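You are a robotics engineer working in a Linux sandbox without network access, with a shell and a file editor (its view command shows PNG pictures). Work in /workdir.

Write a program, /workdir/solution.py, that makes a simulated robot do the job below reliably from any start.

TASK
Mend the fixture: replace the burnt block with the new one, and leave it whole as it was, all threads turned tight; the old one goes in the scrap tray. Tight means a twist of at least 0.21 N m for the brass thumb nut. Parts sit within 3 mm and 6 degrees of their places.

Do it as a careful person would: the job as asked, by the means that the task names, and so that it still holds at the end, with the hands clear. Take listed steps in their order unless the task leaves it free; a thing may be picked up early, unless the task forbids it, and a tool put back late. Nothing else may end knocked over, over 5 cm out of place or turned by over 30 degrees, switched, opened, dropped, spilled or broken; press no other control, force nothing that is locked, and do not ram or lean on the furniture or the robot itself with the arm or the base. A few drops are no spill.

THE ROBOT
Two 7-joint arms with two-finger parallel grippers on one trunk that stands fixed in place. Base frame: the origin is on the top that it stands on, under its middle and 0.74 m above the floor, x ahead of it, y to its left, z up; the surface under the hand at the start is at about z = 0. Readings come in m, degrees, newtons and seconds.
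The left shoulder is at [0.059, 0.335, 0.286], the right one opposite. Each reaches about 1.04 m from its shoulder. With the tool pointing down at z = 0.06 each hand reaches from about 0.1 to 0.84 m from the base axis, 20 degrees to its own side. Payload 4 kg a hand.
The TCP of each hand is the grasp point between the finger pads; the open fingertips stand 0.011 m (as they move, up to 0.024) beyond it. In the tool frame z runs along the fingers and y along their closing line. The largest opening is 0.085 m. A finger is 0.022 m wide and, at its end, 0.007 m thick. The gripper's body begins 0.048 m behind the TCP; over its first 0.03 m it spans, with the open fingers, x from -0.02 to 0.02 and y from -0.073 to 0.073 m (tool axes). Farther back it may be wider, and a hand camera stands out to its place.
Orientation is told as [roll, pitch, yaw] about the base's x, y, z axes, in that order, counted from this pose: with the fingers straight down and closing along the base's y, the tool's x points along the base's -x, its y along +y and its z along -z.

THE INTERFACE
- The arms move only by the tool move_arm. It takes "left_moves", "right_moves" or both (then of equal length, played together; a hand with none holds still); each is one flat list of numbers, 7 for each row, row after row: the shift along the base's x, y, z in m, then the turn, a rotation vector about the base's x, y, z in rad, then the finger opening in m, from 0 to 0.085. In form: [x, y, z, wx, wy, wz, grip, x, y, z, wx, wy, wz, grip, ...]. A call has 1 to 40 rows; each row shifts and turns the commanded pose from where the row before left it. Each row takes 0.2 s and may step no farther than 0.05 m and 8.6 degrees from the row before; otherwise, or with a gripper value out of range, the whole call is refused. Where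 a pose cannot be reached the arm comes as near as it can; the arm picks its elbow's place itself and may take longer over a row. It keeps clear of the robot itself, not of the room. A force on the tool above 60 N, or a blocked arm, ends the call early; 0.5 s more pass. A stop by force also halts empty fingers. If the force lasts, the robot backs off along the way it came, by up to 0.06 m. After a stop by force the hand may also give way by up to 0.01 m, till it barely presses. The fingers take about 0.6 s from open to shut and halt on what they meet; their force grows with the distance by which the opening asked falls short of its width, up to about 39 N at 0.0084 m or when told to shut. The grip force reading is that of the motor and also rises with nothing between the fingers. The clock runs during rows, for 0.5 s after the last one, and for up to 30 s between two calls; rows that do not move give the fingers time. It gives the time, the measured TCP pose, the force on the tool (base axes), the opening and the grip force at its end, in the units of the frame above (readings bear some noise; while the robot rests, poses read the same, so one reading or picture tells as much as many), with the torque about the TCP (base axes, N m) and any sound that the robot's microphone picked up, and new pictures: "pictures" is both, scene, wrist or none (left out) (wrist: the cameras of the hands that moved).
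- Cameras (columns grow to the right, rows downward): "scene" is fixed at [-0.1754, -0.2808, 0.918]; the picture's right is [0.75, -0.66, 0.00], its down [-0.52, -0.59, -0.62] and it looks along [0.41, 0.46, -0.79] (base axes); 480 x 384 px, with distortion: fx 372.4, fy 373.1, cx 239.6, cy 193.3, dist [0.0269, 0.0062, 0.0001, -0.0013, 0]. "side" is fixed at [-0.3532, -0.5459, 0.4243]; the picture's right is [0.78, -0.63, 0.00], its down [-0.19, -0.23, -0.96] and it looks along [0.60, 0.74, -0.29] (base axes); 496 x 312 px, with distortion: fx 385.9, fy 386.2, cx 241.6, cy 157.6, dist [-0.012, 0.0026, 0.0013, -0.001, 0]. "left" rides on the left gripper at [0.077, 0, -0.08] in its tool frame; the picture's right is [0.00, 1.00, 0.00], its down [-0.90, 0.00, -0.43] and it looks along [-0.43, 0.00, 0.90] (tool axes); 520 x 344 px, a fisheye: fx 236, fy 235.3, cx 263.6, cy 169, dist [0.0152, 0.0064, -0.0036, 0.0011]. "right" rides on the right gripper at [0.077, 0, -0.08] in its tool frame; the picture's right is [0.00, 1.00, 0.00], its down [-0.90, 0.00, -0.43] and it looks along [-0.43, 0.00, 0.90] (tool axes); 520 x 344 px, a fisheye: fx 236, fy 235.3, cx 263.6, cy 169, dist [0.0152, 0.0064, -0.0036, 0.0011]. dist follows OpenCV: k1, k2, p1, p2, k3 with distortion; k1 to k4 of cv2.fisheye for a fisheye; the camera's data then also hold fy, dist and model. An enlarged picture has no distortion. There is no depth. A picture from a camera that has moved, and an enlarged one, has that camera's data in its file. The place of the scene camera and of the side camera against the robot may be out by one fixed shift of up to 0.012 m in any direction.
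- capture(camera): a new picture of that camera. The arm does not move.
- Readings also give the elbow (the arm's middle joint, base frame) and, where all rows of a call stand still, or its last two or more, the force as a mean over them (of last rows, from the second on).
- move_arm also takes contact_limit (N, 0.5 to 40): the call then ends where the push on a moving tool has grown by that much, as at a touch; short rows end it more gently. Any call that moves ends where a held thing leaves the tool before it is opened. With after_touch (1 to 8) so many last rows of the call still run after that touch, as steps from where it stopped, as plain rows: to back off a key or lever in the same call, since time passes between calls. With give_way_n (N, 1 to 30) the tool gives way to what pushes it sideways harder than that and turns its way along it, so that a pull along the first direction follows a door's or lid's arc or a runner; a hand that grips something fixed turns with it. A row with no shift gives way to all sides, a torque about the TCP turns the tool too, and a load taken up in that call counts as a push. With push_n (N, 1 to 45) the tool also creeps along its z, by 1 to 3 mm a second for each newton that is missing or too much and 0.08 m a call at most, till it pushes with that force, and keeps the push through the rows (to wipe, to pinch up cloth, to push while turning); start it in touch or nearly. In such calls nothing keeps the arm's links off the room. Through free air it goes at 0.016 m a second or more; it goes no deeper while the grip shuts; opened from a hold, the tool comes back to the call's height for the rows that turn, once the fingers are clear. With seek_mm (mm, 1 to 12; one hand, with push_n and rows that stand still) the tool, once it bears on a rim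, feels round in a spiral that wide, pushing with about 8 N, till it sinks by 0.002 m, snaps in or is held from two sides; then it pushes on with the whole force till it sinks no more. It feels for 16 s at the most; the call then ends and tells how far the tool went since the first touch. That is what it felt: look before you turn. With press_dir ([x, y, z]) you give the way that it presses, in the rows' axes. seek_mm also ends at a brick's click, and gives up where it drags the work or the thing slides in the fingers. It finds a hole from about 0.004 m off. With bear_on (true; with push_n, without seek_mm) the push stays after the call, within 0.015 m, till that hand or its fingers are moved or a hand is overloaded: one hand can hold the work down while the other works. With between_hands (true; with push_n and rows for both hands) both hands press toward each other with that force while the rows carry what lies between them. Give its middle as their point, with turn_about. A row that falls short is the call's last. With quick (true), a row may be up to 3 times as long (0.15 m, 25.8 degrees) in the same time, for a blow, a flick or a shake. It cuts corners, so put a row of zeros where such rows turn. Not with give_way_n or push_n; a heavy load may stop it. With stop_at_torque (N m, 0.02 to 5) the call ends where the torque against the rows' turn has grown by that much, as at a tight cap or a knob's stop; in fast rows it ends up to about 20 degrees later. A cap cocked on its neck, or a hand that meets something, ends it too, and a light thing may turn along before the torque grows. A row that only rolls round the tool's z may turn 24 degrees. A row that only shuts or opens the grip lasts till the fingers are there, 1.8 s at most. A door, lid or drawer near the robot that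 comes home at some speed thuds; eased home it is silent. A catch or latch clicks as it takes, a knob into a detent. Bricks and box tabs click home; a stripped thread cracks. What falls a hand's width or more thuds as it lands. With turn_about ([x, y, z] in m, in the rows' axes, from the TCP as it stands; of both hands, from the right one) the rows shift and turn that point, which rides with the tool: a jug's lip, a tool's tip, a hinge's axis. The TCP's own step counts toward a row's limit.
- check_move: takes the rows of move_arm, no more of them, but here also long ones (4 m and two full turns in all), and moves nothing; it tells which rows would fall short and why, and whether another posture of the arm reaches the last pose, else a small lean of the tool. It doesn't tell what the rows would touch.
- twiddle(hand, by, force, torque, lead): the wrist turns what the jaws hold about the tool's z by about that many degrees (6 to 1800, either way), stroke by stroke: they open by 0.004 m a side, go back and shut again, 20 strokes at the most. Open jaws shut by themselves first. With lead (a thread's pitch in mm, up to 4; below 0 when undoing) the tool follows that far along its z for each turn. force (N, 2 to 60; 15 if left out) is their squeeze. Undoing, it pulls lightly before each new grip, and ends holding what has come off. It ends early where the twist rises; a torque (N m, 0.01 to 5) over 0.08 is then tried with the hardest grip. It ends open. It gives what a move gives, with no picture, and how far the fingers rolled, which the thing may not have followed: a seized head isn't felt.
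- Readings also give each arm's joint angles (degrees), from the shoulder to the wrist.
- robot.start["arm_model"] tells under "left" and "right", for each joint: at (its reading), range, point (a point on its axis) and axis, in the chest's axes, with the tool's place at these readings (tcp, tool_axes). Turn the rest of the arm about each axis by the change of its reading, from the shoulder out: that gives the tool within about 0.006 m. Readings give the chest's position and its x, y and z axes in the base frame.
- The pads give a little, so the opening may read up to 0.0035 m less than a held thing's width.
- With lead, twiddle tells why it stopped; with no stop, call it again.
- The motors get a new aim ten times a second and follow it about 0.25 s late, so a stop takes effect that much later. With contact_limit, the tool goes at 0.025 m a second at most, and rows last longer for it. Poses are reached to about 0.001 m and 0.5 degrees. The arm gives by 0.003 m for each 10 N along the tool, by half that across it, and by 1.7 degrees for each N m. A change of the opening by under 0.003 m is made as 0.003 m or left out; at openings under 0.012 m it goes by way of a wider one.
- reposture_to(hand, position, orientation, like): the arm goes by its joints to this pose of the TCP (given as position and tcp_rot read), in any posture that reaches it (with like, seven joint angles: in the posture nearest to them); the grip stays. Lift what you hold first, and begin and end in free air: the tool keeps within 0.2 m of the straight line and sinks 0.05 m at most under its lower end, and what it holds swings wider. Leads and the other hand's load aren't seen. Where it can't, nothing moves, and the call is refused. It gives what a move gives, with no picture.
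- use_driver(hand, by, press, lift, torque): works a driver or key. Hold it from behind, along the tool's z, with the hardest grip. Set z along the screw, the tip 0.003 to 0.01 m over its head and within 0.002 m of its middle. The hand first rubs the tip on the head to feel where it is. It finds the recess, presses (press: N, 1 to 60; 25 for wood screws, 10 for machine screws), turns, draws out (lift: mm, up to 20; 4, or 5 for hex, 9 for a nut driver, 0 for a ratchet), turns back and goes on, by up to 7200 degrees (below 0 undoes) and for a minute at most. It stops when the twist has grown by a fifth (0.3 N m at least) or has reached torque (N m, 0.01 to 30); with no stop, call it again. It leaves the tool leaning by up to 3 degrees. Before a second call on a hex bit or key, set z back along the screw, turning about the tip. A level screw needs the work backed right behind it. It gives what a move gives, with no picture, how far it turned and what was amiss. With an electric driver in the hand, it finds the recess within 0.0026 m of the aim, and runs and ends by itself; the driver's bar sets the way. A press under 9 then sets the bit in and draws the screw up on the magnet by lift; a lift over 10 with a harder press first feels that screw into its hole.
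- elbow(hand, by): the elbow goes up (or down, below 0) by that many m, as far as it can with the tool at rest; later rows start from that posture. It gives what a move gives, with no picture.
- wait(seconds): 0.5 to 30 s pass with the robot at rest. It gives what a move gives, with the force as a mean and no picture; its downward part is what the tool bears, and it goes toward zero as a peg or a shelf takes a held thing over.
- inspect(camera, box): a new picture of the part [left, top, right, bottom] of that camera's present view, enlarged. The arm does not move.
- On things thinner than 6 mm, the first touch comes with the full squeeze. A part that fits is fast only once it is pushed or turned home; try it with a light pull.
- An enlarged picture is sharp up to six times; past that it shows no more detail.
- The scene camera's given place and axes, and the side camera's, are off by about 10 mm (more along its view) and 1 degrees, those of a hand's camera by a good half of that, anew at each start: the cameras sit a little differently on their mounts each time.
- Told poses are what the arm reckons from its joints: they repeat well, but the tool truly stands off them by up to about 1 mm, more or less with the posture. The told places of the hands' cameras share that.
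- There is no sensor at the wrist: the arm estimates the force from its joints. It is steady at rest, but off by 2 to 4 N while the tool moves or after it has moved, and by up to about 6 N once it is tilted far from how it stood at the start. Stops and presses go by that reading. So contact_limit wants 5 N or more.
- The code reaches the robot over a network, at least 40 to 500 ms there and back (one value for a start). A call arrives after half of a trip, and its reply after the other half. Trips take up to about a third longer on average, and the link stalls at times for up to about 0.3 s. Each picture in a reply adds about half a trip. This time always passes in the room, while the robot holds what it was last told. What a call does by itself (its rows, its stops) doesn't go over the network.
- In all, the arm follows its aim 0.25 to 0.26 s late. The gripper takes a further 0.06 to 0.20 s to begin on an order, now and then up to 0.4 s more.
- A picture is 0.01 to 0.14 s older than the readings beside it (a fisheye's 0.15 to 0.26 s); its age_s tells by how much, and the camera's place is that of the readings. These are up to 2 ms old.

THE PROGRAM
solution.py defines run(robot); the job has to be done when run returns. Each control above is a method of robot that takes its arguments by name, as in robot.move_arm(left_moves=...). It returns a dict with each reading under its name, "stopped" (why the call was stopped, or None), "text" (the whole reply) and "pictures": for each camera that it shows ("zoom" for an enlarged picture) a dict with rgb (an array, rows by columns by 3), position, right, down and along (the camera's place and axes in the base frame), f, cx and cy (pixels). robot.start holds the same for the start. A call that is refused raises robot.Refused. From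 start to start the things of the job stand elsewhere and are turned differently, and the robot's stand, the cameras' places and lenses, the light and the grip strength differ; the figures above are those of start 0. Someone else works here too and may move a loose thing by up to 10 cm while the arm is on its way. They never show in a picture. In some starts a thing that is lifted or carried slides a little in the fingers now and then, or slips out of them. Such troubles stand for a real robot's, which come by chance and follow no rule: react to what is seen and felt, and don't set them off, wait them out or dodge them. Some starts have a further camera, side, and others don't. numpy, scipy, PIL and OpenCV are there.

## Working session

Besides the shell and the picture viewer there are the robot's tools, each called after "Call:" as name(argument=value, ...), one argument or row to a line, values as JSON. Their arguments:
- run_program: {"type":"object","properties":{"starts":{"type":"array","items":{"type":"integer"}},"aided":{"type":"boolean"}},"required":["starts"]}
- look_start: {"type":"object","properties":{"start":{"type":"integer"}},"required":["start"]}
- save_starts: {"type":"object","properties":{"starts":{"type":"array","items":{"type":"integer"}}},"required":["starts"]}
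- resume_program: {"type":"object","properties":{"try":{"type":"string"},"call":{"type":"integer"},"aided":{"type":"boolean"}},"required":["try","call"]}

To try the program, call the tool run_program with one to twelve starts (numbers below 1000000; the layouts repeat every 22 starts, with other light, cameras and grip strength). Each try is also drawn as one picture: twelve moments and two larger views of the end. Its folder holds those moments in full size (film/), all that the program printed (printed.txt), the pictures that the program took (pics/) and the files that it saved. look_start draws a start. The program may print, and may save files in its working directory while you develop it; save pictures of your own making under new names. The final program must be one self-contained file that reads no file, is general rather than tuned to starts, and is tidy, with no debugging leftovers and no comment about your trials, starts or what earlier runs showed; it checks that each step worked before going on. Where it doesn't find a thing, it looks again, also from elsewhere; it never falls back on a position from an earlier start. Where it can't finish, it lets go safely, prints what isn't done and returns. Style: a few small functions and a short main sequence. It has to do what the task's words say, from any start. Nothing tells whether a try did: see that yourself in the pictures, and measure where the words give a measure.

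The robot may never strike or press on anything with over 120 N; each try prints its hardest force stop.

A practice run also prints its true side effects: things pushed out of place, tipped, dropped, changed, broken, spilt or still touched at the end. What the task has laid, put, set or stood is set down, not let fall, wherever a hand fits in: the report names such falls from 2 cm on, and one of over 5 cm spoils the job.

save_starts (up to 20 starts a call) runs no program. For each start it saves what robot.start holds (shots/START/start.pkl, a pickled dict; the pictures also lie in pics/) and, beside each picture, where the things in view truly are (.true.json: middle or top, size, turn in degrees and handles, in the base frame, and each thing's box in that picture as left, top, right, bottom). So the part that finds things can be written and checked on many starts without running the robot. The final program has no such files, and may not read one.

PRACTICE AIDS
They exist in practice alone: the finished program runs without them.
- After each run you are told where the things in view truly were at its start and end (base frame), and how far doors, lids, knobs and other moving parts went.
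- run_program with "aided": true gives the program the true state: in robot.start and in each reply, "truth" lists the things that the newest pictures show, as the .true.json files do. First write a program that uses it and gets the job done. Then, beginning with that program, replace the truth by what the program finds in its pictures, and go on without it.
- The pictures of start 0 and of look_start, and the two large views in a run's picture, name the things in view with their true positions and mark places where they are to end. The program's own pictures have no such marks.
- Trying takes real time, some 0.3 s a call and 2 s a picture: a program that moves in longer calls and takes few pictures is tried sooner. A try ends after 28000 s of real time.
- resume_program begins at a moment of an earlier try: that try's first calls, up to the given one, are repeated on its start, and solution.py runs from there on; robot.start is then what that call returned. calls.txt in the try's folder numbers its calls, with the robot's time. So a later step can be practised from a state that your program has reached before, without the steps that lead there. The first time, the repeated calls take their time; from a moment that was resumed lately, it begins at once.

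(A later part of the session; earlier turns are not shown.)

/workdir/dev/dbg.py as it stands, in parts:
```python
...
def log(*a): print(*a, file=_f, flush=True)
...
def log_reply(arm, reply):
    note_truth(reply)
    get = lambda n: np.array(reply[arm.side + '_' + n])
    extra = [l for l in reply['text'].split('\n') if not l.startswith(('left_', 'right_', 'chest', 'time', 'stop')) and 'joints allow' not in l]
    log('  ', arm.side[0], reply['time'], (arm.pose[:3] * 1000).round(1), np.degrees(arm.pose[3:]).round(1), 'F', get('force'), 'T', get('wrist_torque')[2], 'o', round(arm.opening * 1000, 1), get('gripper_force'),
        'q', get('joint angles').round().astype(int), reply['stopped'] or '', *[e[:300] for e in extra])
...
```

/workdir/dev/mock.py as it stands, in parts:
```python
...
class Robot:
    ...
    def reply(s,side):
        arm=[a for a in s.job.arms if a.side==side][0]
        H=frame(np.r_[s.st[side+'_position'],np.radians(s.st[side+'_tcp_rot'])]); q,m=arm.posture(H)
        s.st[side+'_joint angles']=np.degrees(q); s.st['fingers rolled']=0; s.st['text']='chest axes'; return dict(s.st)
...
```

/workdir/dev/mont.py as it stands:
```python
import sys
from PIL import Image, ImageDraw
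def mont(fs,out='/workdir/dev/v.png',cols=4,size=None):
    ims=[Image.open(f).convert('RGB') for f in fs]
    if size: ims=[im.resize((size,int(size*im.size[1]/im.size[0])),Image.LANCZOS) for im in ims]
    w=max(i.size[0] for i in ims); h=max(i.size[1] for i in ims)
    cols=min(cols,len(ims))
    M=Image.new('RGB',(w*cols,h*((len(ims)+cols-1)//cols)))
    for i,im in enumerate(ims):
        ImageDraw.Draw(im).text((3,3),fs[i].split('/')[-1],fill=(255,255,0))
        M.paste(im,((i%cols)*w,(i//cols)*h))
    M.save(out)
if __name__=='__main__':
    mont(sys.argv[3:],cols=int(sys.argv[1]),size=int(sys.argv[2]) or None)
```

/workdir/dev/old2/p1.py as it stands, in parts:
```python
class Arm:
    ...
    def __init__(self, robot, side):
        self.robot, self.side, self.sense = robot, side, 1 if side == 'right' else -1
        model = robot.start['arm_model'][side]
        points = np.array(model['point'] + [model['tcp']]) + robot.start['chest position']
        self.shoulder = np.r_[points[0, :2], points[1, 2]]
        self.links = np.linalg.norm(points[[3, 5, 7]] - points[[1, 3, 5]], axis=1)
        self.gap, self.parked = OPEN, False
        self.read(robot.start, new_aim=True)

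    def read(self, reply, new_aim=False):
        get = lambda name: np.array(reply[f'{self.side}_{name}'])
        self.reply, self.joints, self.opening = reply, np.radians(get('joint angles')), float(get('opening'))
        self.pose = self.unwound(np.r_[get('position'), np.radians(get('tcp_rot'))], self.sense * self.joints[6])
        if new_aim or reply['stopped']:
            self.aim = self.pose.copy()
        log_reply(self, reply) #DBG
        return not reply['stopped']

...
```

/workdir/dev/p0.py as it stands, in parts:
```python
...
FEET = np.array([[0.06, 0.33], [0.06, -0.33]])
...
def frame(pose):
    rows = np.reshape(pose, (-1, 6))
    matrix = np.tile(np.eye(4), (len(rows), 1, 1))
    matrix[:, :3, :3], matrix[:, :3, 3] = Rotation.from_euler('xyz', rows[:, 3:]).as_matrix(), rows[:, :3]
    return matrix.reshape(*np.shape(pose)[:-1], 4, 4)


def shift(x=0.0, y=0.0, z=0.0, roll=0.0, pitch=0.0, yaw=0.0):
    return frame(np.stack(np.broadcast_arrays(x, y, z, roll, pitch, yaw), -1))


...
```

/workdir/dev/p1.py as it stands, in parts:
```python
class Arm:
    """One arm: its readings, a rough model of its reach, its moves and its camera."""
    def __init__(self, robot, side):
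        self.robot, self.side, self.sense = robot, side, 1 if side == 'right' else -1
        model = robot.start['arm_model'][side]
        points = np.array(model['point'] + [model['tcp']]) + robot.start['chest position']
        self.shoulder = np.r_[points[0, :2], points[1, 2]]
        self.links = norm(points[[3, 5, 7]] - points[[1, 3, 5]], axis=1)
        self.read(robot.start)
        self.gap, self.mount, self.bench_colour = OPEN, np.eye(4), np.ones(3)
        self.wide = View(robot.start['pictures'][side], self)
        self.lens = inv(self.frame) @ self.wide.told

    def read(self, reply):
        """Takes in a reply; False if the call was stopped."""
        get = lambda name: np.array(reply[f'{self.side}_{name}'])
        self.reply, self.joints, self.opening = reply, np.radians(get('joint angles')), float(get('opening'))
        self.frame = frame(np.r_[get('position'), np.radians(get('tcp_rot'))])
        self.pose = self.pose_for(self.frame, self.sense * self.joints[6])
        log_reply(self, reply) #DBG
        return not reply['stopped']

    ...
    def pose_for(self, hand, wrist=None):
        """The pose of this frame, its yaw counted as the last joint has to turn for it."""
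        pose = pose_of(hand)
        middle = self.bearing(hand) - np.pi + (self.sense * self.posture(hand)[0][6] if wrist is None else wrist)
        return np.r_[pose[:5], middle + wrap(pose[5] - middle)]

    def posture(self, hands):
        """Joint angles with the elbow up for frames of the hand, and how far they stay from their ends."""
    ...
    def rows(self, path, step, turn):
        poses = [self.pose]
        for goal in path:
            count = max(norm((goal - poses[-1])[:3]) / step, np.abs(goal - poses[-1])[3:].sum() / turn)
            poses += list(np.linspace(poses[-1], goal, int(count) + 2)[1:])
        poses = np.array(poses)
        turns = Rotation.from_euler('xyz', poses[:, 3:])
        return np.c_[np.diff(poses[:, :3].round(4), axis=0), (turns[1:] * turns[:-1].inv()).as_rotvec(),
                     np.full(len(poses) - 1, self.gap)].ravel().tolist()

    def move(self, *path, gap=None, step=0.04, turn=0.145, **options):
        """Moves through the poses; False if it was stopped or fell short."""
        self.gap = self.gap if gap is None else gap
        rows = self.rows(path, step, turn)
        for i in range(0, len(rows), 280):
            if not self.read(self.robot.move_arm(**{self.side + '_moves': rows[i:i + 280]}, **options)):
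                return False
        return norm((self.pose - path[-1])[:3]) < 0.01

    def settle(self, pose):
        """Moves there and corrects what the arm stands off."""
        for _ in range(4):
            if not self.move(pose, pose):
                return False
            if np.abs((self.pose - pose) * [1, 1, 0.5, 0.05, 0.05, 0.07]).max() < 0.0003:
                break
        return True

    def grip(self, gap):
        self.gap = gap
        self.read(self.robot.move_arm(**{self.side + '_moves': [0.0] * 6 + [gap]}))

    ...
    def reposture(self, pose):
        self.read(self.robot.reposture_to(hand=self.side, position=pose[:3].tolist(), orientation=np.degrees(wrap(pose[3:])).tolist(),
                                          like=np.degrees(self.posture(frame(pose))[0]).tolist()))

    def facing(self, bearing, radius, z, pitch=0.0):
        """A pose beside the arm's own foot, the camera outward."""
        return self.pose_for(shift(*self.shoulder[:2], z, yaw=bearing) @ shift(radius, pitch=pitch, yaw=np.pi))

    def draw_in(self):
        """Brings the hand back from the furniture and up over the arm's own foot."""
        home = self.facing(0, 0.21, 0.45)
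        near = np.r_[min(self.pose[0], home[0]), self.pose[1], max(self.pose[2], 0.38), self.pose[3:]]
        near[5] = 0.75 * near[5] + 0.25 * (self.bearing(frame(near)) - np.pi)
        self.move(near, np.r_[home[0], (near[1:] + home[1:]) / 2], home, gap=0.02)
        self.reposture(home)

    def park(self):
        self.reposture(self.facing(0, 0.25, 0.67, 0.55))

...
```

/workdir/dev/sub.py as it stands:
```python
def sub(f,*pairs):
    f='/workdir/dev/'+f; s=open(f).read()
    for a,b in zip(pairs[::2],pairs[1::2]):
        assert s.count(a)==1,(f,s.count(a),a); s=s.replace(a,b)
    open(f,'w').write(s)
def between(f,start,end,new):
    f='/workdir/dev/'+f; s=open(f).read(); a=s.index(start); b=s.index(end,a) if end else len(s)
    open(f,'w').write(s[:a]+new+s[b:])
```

```bash
cd /workdir; cat > dev/lg.sh <<'E'
#!/bin/bash
# lg.sh run [pattern]: short log
grep -v -E "^(travel|kept|survey|mount|calib|main|stroke)" runs/$1/log.txt | grep -v -E "^   [lr] .*\] $" | sed 's/true-est/e/; s/  */ /g; s/\[ /[/g' | cut -c1-${2:-170}
E
chmod +x dev/lg.sh; dev/lg.sh 014_start2 | tail -n +7
```

```text
== bring thumb nut 0
plan thumb nut 1600 0.1882948975076323 left [0. 0. 0.02 0. 0. 2.75] [0.213 0.75 0.011 0. 0. 1.571]
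locate fixture base [151.3 570.7 71. ] 101.5 e [0.7 0.3 0. ] yaw -0.5 tilt 0 0.87
gripped thumb nut [136.5 643.8 140.6] 101.6 e [0.5 1.2 -0.6] yaw 0.4 tilt 0
held thumb nut [0.2 0. 0.6] 0.75
held thumb nut [212.8 750.2 43.8] 89.9 e [1.2 0.8 0.2] yaw 0.1 tilt 1
down thumb nut [212.5 750.1 8.4] 89.9 e [0.5 0.9 -0.4] yaw 0.1 tilt 1
after thumb nut [1.1 -0.8 1.7 0. 0. -46.8] 0.92
after thumb nut [212.5 750.1 8.4] 89.9 e [1.5 0.9 -0.4] yaw 0.1 tilt 0
== bring thumb nut 0
plan thumb nut 1600 0.36379686193665695 left [0. 0. 0.02 0. 0. -1.96] [0.35 0.588 0.011 0. 0. 1.571]
locate fixture base [150.7 570.2 71. ] 101.6 e [1.3 0.8 0. ] yaw -0.6 tilt 0 0.78
gripped thumb nut [165.6 497.1 140.2] 101.6 e [0.4 -0.1 -0.2] yaw 24.4 tilt 0
held thumb nut [-0.6 0. 0.1] 0.98
held thumb nut [350.7 587.5 41.5] 90.2 e [1.3 -0.5 -0.5] yaw 23.8 tilt 0
down thumb nut [349.4 588. 7.9] 90.1 e [0.6 0. 0.1] yaw 23.9 tilt 0
after thumb nut [-0.6 1.1 1.9 0. 0. -9.6] 0.95
after thumb nut [349.4 588. 7.9] 90.1 e [0.6 0. 0.1] yaw 23.9 tilt 0
== bring press bar 0
plan press bar 1600 0.24238741386540585 left [0. 0. 0. 0. 0. 3.14] [0.013 0.7 0.026 0. 0. 1.833]
locate fixture base [151. 570.9 71. ] 101.5 e [1. 0.1 0. ] yaw -0.5 tilt 0 0.92
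gripped press bar [150.8 570.8 111.8] 101.4 e [0.2 0.2 0.2] yaw -0.4 tilt 0
held press bar [-1.2 0. 0.9] 0.75
held press bar [12.5 699.5 74.4] 105.1 e [0.5 0.5 0.6] yaw -0.1 tilt 0
down press bar [13.2 700.7 12.8] 105.0 e [-0.2 1.3 0.2] yaw 0.0 tilt 0
after press bar [-0.2 0.5 0.5 0. 0. 2.3] 1.0
after press bar [13.2 700.7 12.8] 105.0 e [-0.2 1.3 0.2] yaw 0.0 tilt 0
== bring spacer 0
plan spacer 1600 0.15903235100588936 left [0. 0. 0.02 0. 0. 2.36] [0.125 0.775 0.015 0. 0. 1.963]
locate fixture base [151.3 570.6 71. ] 101.7 e [0.7 0.4 0. ] yaw -0.7 tilt 0 0.81
gripped spacer [136. 644.1 100.1] 101.5 e [-0. 0.9 -0.1] yaw -0.5 tilt 0
held spacer [-4.2 0. -6.6] 0.37
held spacer [125.1 775.5 51.3] 112.7 e [0.9 0.5 -0.3] yaw 0.3 tilt 0
down spacer [125.5 774.8 15.2] 112.7 e [0.5 0.2 -0.2] yaw 0.3 tilt 0
after spacer [-8.5 11.2 -38.7 0. 0. 219.8] 0.5
after spacer [125.5 774.8 15.2] 112.7 e [0.5 0.2 -0.2] yaw 0.3 tilt 0
== bring spacer 0
plan spacer 1600 1.0010416157299513 left [0.01 -0. 0.02 0. -0.26 2.75] [0.338 0.538 0.015 0. 0. 2.749]
locate fixture base [150.4 570.9 71. ] 101.6 e [1.6 0.1 0. ] yaw -0.6 tilt 0 0.59
gripped spacer [165.9 497. 100.2] 101.6 e [0.1 1. -0.2] yaw 0.4 tilt 0
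held spacer [0.2 0. 0.5] 0.48
held spacer [337.7 537.5 49.3] 157.8 e [0.3 0.5 -0.3] yaw 0.2 tilt 1
down spacer [337.8 537.4 14.9] 157.3 e [0.2 0.6 0.1] yaw 0.7 tilt 1
after spacer [-0.3 1. -0.1 0. 0. -39.3] 0.99
after spacer [337.8 537.4 14.9] 157.3 e [0.2 0.6 0.1] yaw 0.7 tilt 0
== bring nest plate 0
plan nest plate 1600 0.22659000272200458 left [0. 0. 0.02 0. 0. 3.14] [0.275 0.638 0.004 0. 0. 1.571]
locate fixture base [151.3 570.2 71. ] 101.5 e [0.7 0.8 0. ] yaw -0.5 tilt 0 0.92
gripped nest plate [151.4 570.8 82.5] 101.2 e [0.6 1.2 0.5] yaw -0.2 tilt 0
held nest plate [0.1 0. 1.3] 0.92
held nest plate [275.9 637.2 40.9] 90.0 e [0.1 0.8 1.1] yaw 0.0 tilt 1
down nest plate [275.1 637.1 6.1] 90.0 e [0.9 0.9 0.9] yaw 0.0 tilt 1
after nest plate [-0. 0.3 0.3 0. 0. 6.7] 1.0
after nest plate [275.1 637.1 6.1] 90.0 e [0.9 0.9 -0.1] yaw 0.0 tilt 0
== bring burnt block 0
plan burnt block 40 1.4817082771466148 left [0.01 0. 0.02 0. 0.26 0. ] [0.087 0.163 0.016 0. 0. -0.918]
locate fixture base [151.3 570.5 71. ] 101.7 e [0.7 0.5 0. ] yaw -0.7 tilt 0 0.98
gripped burnt block [151.4 570.5 67. ] 101.8 e [0.6 0.5 0. ] yaw -0.8 tilt 0
held burnt block [1.5 0. -1. ] 0.35
held burnt block [87.3 163.2 59.9] -53.1 e [0.7 -1.2 0.1] yaw 0.1 tilt 0
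down burnt block [87. 162.6 18.9] -52.4 e [0. -0.6 0.1] yaw -0.6 tilt 0
after burnt block [2.4 -0.3 -5.3 0. 0. -0.4] 0.81
after burnt block [87. 162.6 18.9] -52.4 e [0. -0.6 0.1] yaw -0.6 tilt 0
== bring new block 0
plan new block 2 0.4094921277139628 left [0. 0. 0.02 0. 0. 0. ] [0.151 0.571 0.064 0. 0. 1.774]
locate new block [292.7 425.1 15. ] 60.0 e [0.3 -0.1 -0. ] yaw -0.0 tilt 0 1.0
gripped new block [292.6 425.3 15.5] 60.0 e [0.4 -0.3 -0.5] yaw 0.0 tilt 0
locate fixture base [151.2 570.5 71. ] 101.9 e [0.8 0.5 0. ] yaw -0.9 tilt 0 0.76
held new block [-0.6 0. 0.4] 0.88
held new block [150.6 570.1 94.6] 102.2 e [1.4 0.9 0.4] yaw -0.2 tilt 0
down new block [151.1 570.7 67.5] 102.0 e [-0.1 0.3 -0.5] yaw 0.0 tilt 0
after new block [-0.5 0. 0.5 0. 0. -5.3] 0.99
after new block [151.2 570.5 67. ] 101.9 e [0.8 0.5 0. ] yaw -0.9 tilt 0
== bring nest plate 0
plan nest plate 2 0.22403349154876123 left [0. 0. 0.02 0. 0. 0. ] [0.151 0.57 0.081 0. 0. 1.779]
locate nest plate [275.1 637.5 6.1] 90.3 e [0.9 0.5 -0.1] yaw -0.3 tilt 0 1.0
gripped nest plate [275.1 637.4 6.8] 90.2 e [0.9 0.6 -0.8] yaw -0.2 tilt 0
unseen fixture base [151.2 570.5 71. ] 101.9 e [0.8 0.5 0. ] yaw -0.9 tilt 0 0.34
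search 0.18401444 0.04559863
TROUBLE the fixture base is not to be seen
trouble nest plate [150.9 570.2 167.4] 101.7 e [0.1 0.8 -0.4] yaw 0.3 tilt 0
```

```bash
cd /workdir; for s in 0; do grep -B3 -m1 TROUBLE runs/014_start$s/log.txt | cut -c1-200; done; echo; tail -12 runs/014_start5/log.txt | cut -c1-260; echo;  tail -9 runs/014_start10/log.txt | cut -c1-400
```

```text
after thumb nut [251.3 319.6 140. ] 66.2 true-est [-0.3 -0.6  0. ] yaw 74.8 tilt 0
== bring thumb nut 0
plan thumb nut 1600 0.456972040876199 right [ 0.    0.    0.02  0.    0.   -2.36] [0.15  0.1   0.011 0.    0.    1.178]
TROUBLE there is no clear way

plan thumb nut 1600 0.18002066144950377 left [ 0.    0.    0.02  0.    0.   -1.18] [ 0.325 -0.088  0.011  0.     0.     1.571]
travel [0. 0. 0.] 0.249 0.74 7
   l 470.5 [223.9 -33.5 248.9] [   0.    -0.1 -352.5] F [-0.9 -0.6 -2.6] T -0.11 o 52.4 0.0 q [ 42  19 -32  98  11  66  96] 
locate fixture base [242.9  39.   71. ] 74.9 true-est [0.1 1.  0. ] yaw 0.1 tilt 0 0.86
   l 471.8 [223.3 -33.4 184.2] [   0.1    0.  -352.4] F [ 1.6 -0.2 -1.3] T 0.0 o 52.4 0.0 q [ 43  24 -31 105  14  55  92] 
   l 473.4 [223.  -33.2 158.2] [   0.1    0.  -352.9] F [0.8 0.1 0.3] T 0.08 o 52.4 0.0 q [ 44  26 -30 108  16  51  91] 
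   l 474.4 [223.6 -33.6 158.9] [   0.     0.  -352.4] F [ 0.1  0.3 -0.1] T -0.01 o 52.4 0.1 q [ 44  26 -30 108  16  51  91] 
   l 476.1 [223.5 -32.1 159.1] [   0.2    0.  -352.4] F [-0.3  3.2  1.1] T -0.01 o 28.1 40.7 q [ 44  26 -30 108  16  51  91] 
gripped thumb nut [223.5 -32.  140.3] 75.1 true-est [-0.5  0.  -0.3] yaw 62.9 tilt 0
   l 477.3 [223.5 -32.1 159. ] [   0.2   -0.1 -352.4] F [-0.7  3.8 -0.3] T -0.03 o 27.7 41.2 q [ 44  26 -30 108  16  51  91] stopped in row 1 (left hand): the force on the tool changed by as much as was asked; the commanded pose now lies on the row's line, as 
TROUBLE the thumb nut did not come away
trouble thumb nut [223.5 -32.  140.2] 75.1 true-est [-0.5  0.  -0.2] yaw 61.9 tilt 0

   l 526.7 [202.9 -86.3 129. ] [  -0.2   -0.1 -252.7] F [0.4 0.  0.2] T 0.13 o 60.1 0.0 q [ 62  31 -13 102   9  48  -7] 
   l 527.9 [201.9 -85.1 130.4] [   0.2    0.2 -252.7] F [ 0.7  0.  -1.1] T -0.02 o 60.1 0.1 q [ 62  30 -13 103   9  48  -6] 
   l 529.2 [202.  -85.1 130.3] [   0.2    0.2 -252.7] F [ 0.6 -0.4 -0.8] T -0.02 o 36.0 35.8 q [ 62  30 -13 103   9  48  -6] 
gripped press bar [202.  -85.2 112.9] 107.3 true-est [ 0.  -0.8 -0.9] yaw -0.3 tilt 0
   l 531.5 [202.4 -85.9 167.5] [   0.1   -0.5 -252.7] F [-0.3 -0.7 -2.8] T -0.04 o 36.0 36.1 q [ 61  28 -14  99   8  55  -5] 
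travel [0.   0.   0.06] 0.187 0.76 11
   l 534.9 [  21.4 -200.2  112.5] [  -0.1    0.3 -201.1] F [ 1.7 -0.3 -1.9] T 0.08 o 36.0 36.2 q [ 93  41  -2  84   2  55 -74]  left hand out of reach, approached as far as the arm can: row 12 (row 12: the arm would meet the other arm; short by 0.004 m and 1.0 degrees)
TROUBLE the arm was stopped on its way
trouble press bar [  21.5 -200.2   95.1] 158.9 true-est [ 0.5 -0.8 -1.1] yaw 0.1 tilt 0
```

```bash
cd /workdir; ls runs/014_start2/pics/*.png | awk -F/ '{printf "%s ",$NF}'; echo; grep -B8 -m1 TROUBLE runs/014_start0/log.txt | cut -c1-150 | head -5; python3 dev/mont.py 6 300 $(ls runs/014_start2/pics/*.png | tail -n 30 | head -30 | tail -24)
```

```text
000_left.png 000_right.png 000_scene.png 000_side.png 004_left.png 008_right.png 015_zoom.png 018_zoom.png 020_zoom.png 023_zoom.png 025_zoom.png 028_zoom.png 096_zoom.png 098_zoom.png 160_zoom.png 162_zoom.png 175_zoom.png 182_zoom.png 184_zoom.png 193_zoom.png 202_zoom.png 204_zoom.png 215_zoom.png 223_zoom.png 225_zoom.png 233_zoom.png 242_zoom.png 245_zoom.png 258_zoom.png 267_zoom.png 270_zoom.png 281_zoom.png 290_zoom.png 293_zoom.png 306_zoom.png 315_zoom.png 318_zoom.png 329_zoom.png 330_zoom.png 337_zoom.png 339_zoom.png 351_zoom.png 352_left.png 
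   r 439.9 [250.8 319.7 160.8] [-1.6  0.6 31. ] F [-1.4  0.   0.6] T -0.12 o 40.5 0.2 q [ 69  64 -24  30  22  90 131] 
   r 444.1 [260.1 323.8 159.9] [   0.2   -1.  -106.3] F [-4.2 -0.7 -0.2] T -0.09 o 40.7 1.0 q [72 63 -6 28  5 90 -1] 
   r 445.2 [262.4 323.2 160.9] [   0.    -1.  -106.5] F [-2.6 -0.6  1. ] T -0.15 o 51.7 0.0 q [71 63 -6 28  5 90 -1] 
   r 446.8 [261.5 322.4 238.3] [   0.    -0.8 -106.5] F [-1.4 -0.3  1.1] T -0.05 o 51.7 0.1 q [ 73  69  -5   1   5 111   1]  right hand out of reach, 
after thumb nut [ 0.1  0.   1.9  0.   0.  12.1] 0.91
```

View /workdir/dev/v.png

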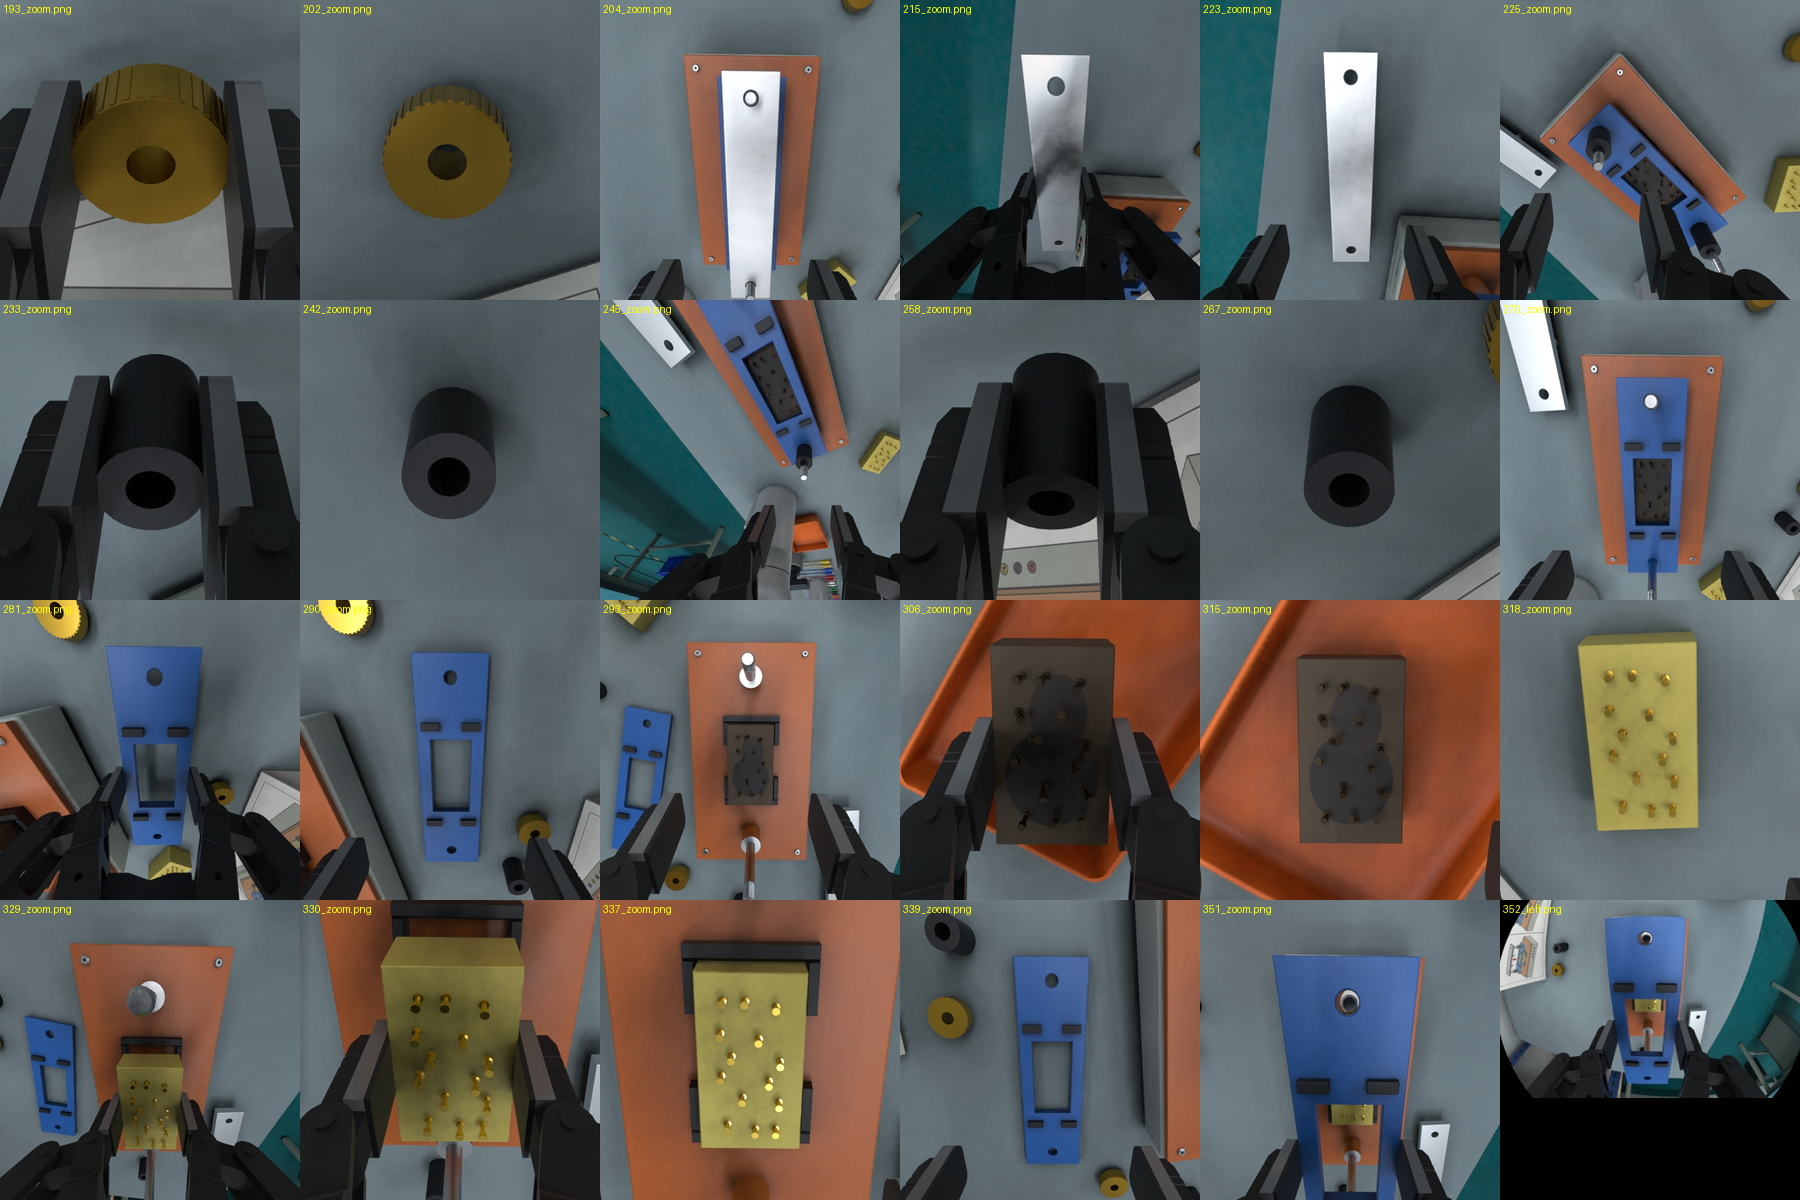

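```bash
cd /workdir; awk '/^stroke/{n++} n==2' runs/014_start0/log.txt | head -48 | sed -n '4,13p;38,47p' | sed 's/  */ /g' | cut -c1-130; echo; awk '/^stroke/{n++} n==1' runs/014_start5/log.txt | sed -n '6,13p;40,47p' | sed 's/  */ /g' | cut -c1-130;  grep "stopped in" runs/014_start5/log.txt | cut -c120-500
```

```text
 r 257.0 [251.6 319.3 176.5] [ -0.2 -0.3 -106.5] F [-0.5 -0.7 -0.1] T -0.01 o 52.4 0.0 q [ 70 61 -15 31 13 89 -4] 
 r 258.1 [251. 320.2 177.3] [ 0. 0.2 -106.5] F [-0.8 -0.7 -0.5] T -0.11 o 52.4 0.0 q [ 70 60 -15 32 13 88 -4] 
 r 259.8 [251.6 319.5 150.9] [ 0. 0.1 -106.5] F [-0.6 0. 2.2] T 0.01 o 52.4 0.0 q [ 70 61 -15 36 13 84 -5] 
 r 260.9 [251. 319.6 151.9] [ 0.2 -0.5 -106.5] F [-1.7 0. 0.7] T 0.0 o 52.4 0.1 q [ 70 62 -14 34 13 86 -4] 
 r 261.9 [251.2 319.4 151.9] [ 0. 0.2 -106. ] F [-1.4 0.5 0.6] T -0.11 o 52.4 0.0 q [ 70 61 -15 36 13 84 -4] 
 r 263.1 [251.2 319.5 151.9] [ 0. 0.2 -106.5] F [-0.8 0.9 0.4] T -0.03 o 52.4 0.0 q [ 70 61 -15 36 13 84 -5] 
 r 267.1 [251.1 320.1 152.1] [ -0.3 -0.2 -244. ] F [-0.7 0.5 0.7] T -0.03 o 40.5 0.2 q [ 76 60 9 37 -8 83 -135] 
 r 268.4 [250.1 319.6 152.6] [ -0.1 -0.1 -243.8] F [-2.4 -0.3 1.7] T -0.06 o 28.0 22.5 q [ 76 60 9 37 -8 84 -135] 
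 r 275.9 [249. 317.6 153.4] [-0.1 0.3 31.3] F [-7. -4.9 4.8] T -0.05 o 26.0 18.6 q [ 65 63 -35 36 31 87 127] 
 r 277.6 [249. 317.5 153.4] [-0. 0.4 31.3] F [-1.2 1.5 1.9] T -0.01 o 40.5 0.1 q [ 65 63 -35 36 31 87 127] 
 r 393.1 [258.3 318.2 157. ] [ 0. -0.5 -244.3] F [-2.6 -1.2 -0.4] T -0.06 o 40.7 1.2 q [ 77 60 15 37 -13 84 -132] 
 r 394.4 [251.4 318.1 157.1] [ 0.3 -0.7 -244.1] F [-8.3 -6.1 3.1] T 0.07 o 27.6 19.2 q [ 77 59 14 37 -13 84 -132] 
 r 401.9 [248.6 317.4 158. ] [-0.6 1.3 31. ] F [-12.5 -8.5 2.2] T 0.02 o 25.6 18.3 q [ 67 63 -27 32 24 89 130] 
 r 403.6 [248.6 317.4 157.9] [-0.6 1.2 30.9] F [-0.7 1.5 1.6] T 0.04 o 40.0 0.0 q [ 67 63 -28 32 24 89 130] 
 r 411.1 [258.2 320.9 160.5] [ 0.3 -0.9 -244. ] F [-3.5 -3.6 -0.3] T 0.01 o 40.7 2.1 q [ 76 60 13 35 -12 85 -133] 
 r 412.7 [251. 319.2 161. ] [ 1.1 -1. -243.7] F [-11.2 -10.4 1.9] T -0.12 o 26.0 19.1 q [ 76 60 13 35 -12 86 -132] 
 r 420.2 [251.7 319.9 161.7] [-1.1 1.3 31. ] F [-12.6 -11.2 4.4] T -0.08 o 26.0 19.2 q [ 68 64 -25 29 22 91 131] 
 r 421.9 [251.6 319.8 161.7] [-1.1 1.2 30.8] F [-1.7 0.2 0.9] T -0.04 o 40.5 0.0 q [ 68 64 -25 29 22 91 131] 
 r 429.4 [258.5 321.6 158.8] [ 0.5 -1.1 -244.1] F [-3.2 -3.7 0.3] T -0.1 o 40.7 1.8 q [ 76 60 13 35 -13 85 -132] 
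 r 430.7 [251.5 318.8 159.9] [ 1.5 -0.9 -243.7] F [-12.7 -15.5 5.5] T -0.05 o 26.0 18.4 q [ 76 60 13 35 -13 86 -132] 

 l 66.1 [222.9 -32.6 152.3] [ 0.3 -0.4 -246. ] F [ 1.3 -1.6 -2.3] T 0.02 o 52.1 0.0 q [ 57 24 -12 108 6 49 -5] 
 l 67.1 [222.8 -33.5 151.1] [ -0.2 0.2 -245.5] F [ 0.6 -1.2 -1.7] T 0.0 o 52.1 0.0 q [ 57 24 -11 109 6 48 -6] 
 l 68.1 [224.2 -33.3 152.3] [ -0.1 0.2 -246. ] F [ 0.5 -1.1 -1.6] T 0.03 o 52.1 0.0 q [ 57 24 -11 109 6 48 -6] 
 l 69.1 [222.3 -32.9 151.5] [ 0.1 -0.1 -245.6] F [ 1.2 -1.3 -1.4] T 0.06 o 52.1 0.0 q [ 57 24 -12 109 6 48 -6] 
 l 70.0 [223.7 -32.9 151.8] [ 0.2 -0.1 -246.1] F [ 1.5 -1.1 -0.8] T 0.06 o 52.1 0.2 q [ 57 24 -12 109 6 48 -5] 
 l 74.0 [222.8 -32.8 152.8] [ -0.3 0.1 -383.1] F [ 0.9 -0.3 -0.4] T -0.09 o 39.9 0.0 q [ 32 31 -47 108 28 53 110] 
 l 75.2 [223.4 -31.7 152.5] [ -0.1 0.1 -383.2] F [1.7 2.6 0.5] T -0.13 o 27.7 23.8 q [ 32 31 -47 108 28 53 110] 
 l 82.6 [223. -32. 152.9] [ -0.3 0.3 -108. ] F [0.8 5.9 1.9] T -0.01 o 27.7 24.1 q [ 83 24 24 109 -12 50 -125] 
 l 197.1 [223.5 -32.5 159.1] [ 1.2 -0.5 -383.1] F [ 5. 16.5 5.1] T -0.15 o 25.8 16.5 q [ 33 32 -49 107 30 56 108] 
 l 204.5 [222.9 -33.7 157.5] [ -1.5 0.8 -108.2] F [ 7.4 12.9 -1.3] T -0.09 o 25.8 19.9 q [ 80 24 21 108 -11 52 -126] 
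 l 205.9 [222.9 -33.7 157.5] [ -1.5 0.8 -108.4] F [ 1.1 -0.5 -0.7] T -0.06 o 40.3 0.1 q [ 80 24 21 108 -11 52 -126] 
 l 213.3 [219.7 -38.9 161.3] [ 0.5 -1.2 -383.7] F [-0.1 2.3 -2.5] T 0.0 o 40.7 1.6 q [ 33 31 -49 107 30 55 107] 
 l 214.4 [223.1 -32.9 161.7] [ 1.4 -1. -383.2] F [ 4.4 14.7 2.9] T -0.1 o 25.8 16.4 q [ 33 31 -49 107 30 56 108] 
 l 221.8 [222.8 -34.1 160. ] [ -1.2 1. -108.7] F [ 7.5 13.9 2.3] T 0.0 o 25.8 21.1 q [ 81 24 20 107 -10 52 -126] 
 l 223.2 [222.8 -34.2 159.9] [ -1.2 1. -108.8] F [ 2.4 0.1 -2.2] T 0.01 o 40.3 0.1 q [ 81 24 20 107 -10 52 -126] 
 l 230.6 [219.7 -37.9 160.4] [ 0.2 -1.1 -383. ] F [1. 3.4 0.4] T -0.02 o 40.7 1.6 q [ 33 31 -49 107 30 55 107] 
  91] stopped in row 1 (left hand): the force on the tool changed by as much as was asked; the commanded pose now lies on the row's line, as far along as the tool got
```

```bash
cd /workdir; cat > /tmp/e.py <<'E'
import sys; sys.path.insert(0,'/workdir/dev')
from sub import *
sub('p1.py',"        self.read(robot.start)\n","        self.read(robot.start, new_aim=True)\n","def read(self, reply):","def read(self, reply, new_aim=False):",
"        log_reply(self, reply) #DBG\n","        if new_aim or reply['stopped']:\n            self.aim = self.pose\n        log_reply(self, reply) #DBG\n","poses = [self.pose]","poses = [self.aim]",
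"        rows = self.rows(path, step, turn)\n","        rows, self.aim = self.rows(path, step, turn), path[-1]\n",
"        return norm((self.pose - path[-1])[:3]) < 0.01\n","        if norm((self.pose - self.aim)[:3]) > 0.01:\n            self.aim = self.pose\n        return self.aim is path[-1]\n",
"like=np.degrees(self.posture(frame(pose))[0]).tolist()))","like=np.degrees(self.posture(frame(pose))[0]).tolist()), new_aim=True)")
between('p1.py',"        for _ in range(4):\n            if not self.move(pose, pose)","    def grip",'''        for _ in range(3):
            if not self.move(pose, pose):
                return False
            if np.abs((self.pose - pose) * [1, 1, 0.5, 0.05, 0.05, 0.07]).max() < 0.0004:
                break
            self.aim = pose + 0.6 * (self.pose - pose)
        return True

''')
E
python3 /tmp/e.py; cat > dev/e8.py <<'E'
import re
def run(robot):
    arms = [Arm(robot, s) for s in ('left', 'right')]
    for a in arms: a.draw_in()
    for a in arms: a.park()
    log('parked', arms[1].reply['right_elbow'])
    a = arms[0]; a.reposture(a.facing(-1.2, 0.3, 0.27))
    first = True
    def probe(name, centre, direction, z, yaw, gap=0.064, pitch=0.0, far=0.21):
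        nonlocal first
        d = np.array([np.cos(direction), np.sin(direction)]); rs = np.arange(far, 0.055, -0.005)
        ps = [a.pose_for(shift(*(centre + r * d), z, pitch=pitch, yaw=yaw)) for r in rs]
        if abs(a.posture(frame(ps[8]))[0][6]) > 3.0: return '--'
        a.gap = gap; top = ps[0].copy(); top[2] = 0.27; top[3:5] = 0
        via = top.copy(); via[:2] = (0.22, top[1] / 2)
        n = len(a.rows([via, top, ps[0]], 0.6, 2.5)) // 7
        rows = a.rows([via, top, *ps], 0.6, 2.5)[:280]
        t = robot.check_move(left_moves=rows)['text']
        if first: log(t[:500]); first = False
        m = re.findall(r'rows? (\d+)', t) if 'fall short' in t else []
        if not m: return 'ok'
        k = int(m[0]) - n
        why = 'o' if 'other arm' in t else 'b' if 'body' in t or 'trunk' in t else '?'
        if why == '?' : log(t[:200])
        return f'{rs[max(k, 0)] * 1000:.0f}{why}' + ('!' if k < 0 else '')
    yaws = np.radians([0, 30, 60, 90, 120, 150, 180, 240, 300])
    print('yaw: camera toward -x at 0, -y at 90')
    for z, gap in ((0.03, 0.064), (0.03, 0.03), (0.11, 0.064), (0.2, 0.064)):
        print('foot from +y', z, gap, *[probe('f', FEET[1], np.pi / 2, z, y, gap) for y in yaws])
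    print('foot from 45', *[probe('f', FEET[1], np.pi / 4, 0.03, y) for y in yaws])
    for p in (0.26, -0.26): print('foot pitch', p, *[probe('f', FEET[1], np.pi / 2, 0.03, y, pitch=p) for y in yaws])
    for z in (0.03, 0.11, 0.2): print('mast from +x', z, *[probe('m', np.zeros(2), 0, z, y) for y in yaws])
    for z in (0.03, 0.12): print('mast from -y', z, *[probe('m', np.zeros(2), -np.pi / 2, z, y, far=0.17) for y in yaws])
    print('mast from -45', *[probe('m', np.zeros(2), -np.pi / 4, 0.03, y) for y in yaws])
E
cat dev/dbg.py dev/p0.py dev/p1.py dev/p2.py dev/e8.py > solution.py
```

```text
(no output)
```

Call:
run_program(
  starts=[10],
  aided=true,
)

```text
start 10: the program ran to its end; ended at 54 s after 124 calls; force stops 0; side effects: none; picture: runs/015_start10/film.png
truly, at the start (base frame, m): fixture base middle [0.202, -0.086, 0.071], turned 107.0 degrees; new block middle [-0.012, -0.132, 0.015], turned 168.0 degrees; blue nest plate middle [0.202, -0.086, 0.083], turned 107.0 degrees; black spacer middle [0.225, -0.158, 0.1], turned 107.0 degrees; black spacer middle [0.18, -0.014, 0.1], turned 107.0 degrees; press bar middle [0.202, -0.086, 0.112], turned 107.0 degrees; brass thumb nut middle [0.225, -0.158, 0.133], turned 107.0 degrees; brass thumb nut middle [0.18, -0.014, 0.133], turned 107.0 degrees; burnt block middle [0.202, -0.086, 0.067], turned 107.0 degrees; scrap tray top [0.015, 0.16, 0.004], turned 90.0 degrees
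truly, at the end (base frame, m): fixture base middle [0.202, -0.086, 0.071], turned 107.0 degrees; new block middle [-0.012, -0.132, 0.015], turned 168.0 degrees; blue nest plate middle [0.202, -0.086, 0.083], turned 107.0 degrees; black spacer middle [0.225, -0.158, 0.1], turned 107.0 degrees; black spacer middle [0.18, -0.014, 0.1], turned 107.0 degrees; press bar middle [0.202, -0.086, 0.112], turned 107.0 degrees; brass thumb nut middle [0.225, -0.158, 0.133], turned 107.0 degrees; brass thumb nut middle [0.18, -0.014, 0.133], turned 107.0 degrees; burnt block middle [0.202, -0.086, 0.067], turned 107.0 degrees; scrap tray top [0.015, 0.16, 0.004], turned 90.0 degrees; scrap tray middle [0.015, 0.16, 0.015], turned 90.0 degrees
yaw: camera toward -x at 0, -y at 90
foot from +y 0.03 0.064 110b 110b 130b 145b 130b 110b 110b 100b 100b
foot from +y 0.03 0.03 110b 110b 130b 145b 130b 110b 110b 100b 100b
foot from +y 0.11 0.064 110b 120o 140o 150o 140o 120o 110b 105o 105o
foot from +y 0.2 0.064 125o 115o 135o 160o 135o 115o 125o 115o 115o
foot from 45 125b 145b 145b 130b 115b 115b 105o 105o 115b
foot pitch 0.26 110b 100b 105b 115b 105b 100b 110b 160o 155o
foot pitch -0.26 110b 120o 160o 170o 160o 125o 110b 80b 210b
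mast from +x 0.03 100b 80b 80b 90b 80b 70b 65b 80b 80b
mast from +x 0.11 80b 60b ok 60b ok ok ok ok ok
mast from +x 0.2 60b ok ok ok ok ok ok ok ok
mast from -y 0.03 90b 80b 70b 70b 70b 80b 90b 90b 95b
mast from -y 0.12 75b 75b ok 65b 65b 55b 75b ok 105b
mast from -45 80b 90b 90b 75b 65b 65b 75b 90b 95b
```

```bash
cd /workdir; grep -v "^   [lr] " runs/015_start10/log.txt | cut -c1-400 | awk '!s[substr($0,1,60)]++' | head -8
```

```text
parked [-0.0521, -0.3361, 0.6909]
left hand would fall short: row 23, 24, 25, 26, 27, 28, 29, 30, 31, 32, 33 (row 23: the arm would meet the robot's body; short by 0.006 m and 0.0 degrees; no clear posture reaches the last pose from here)
```

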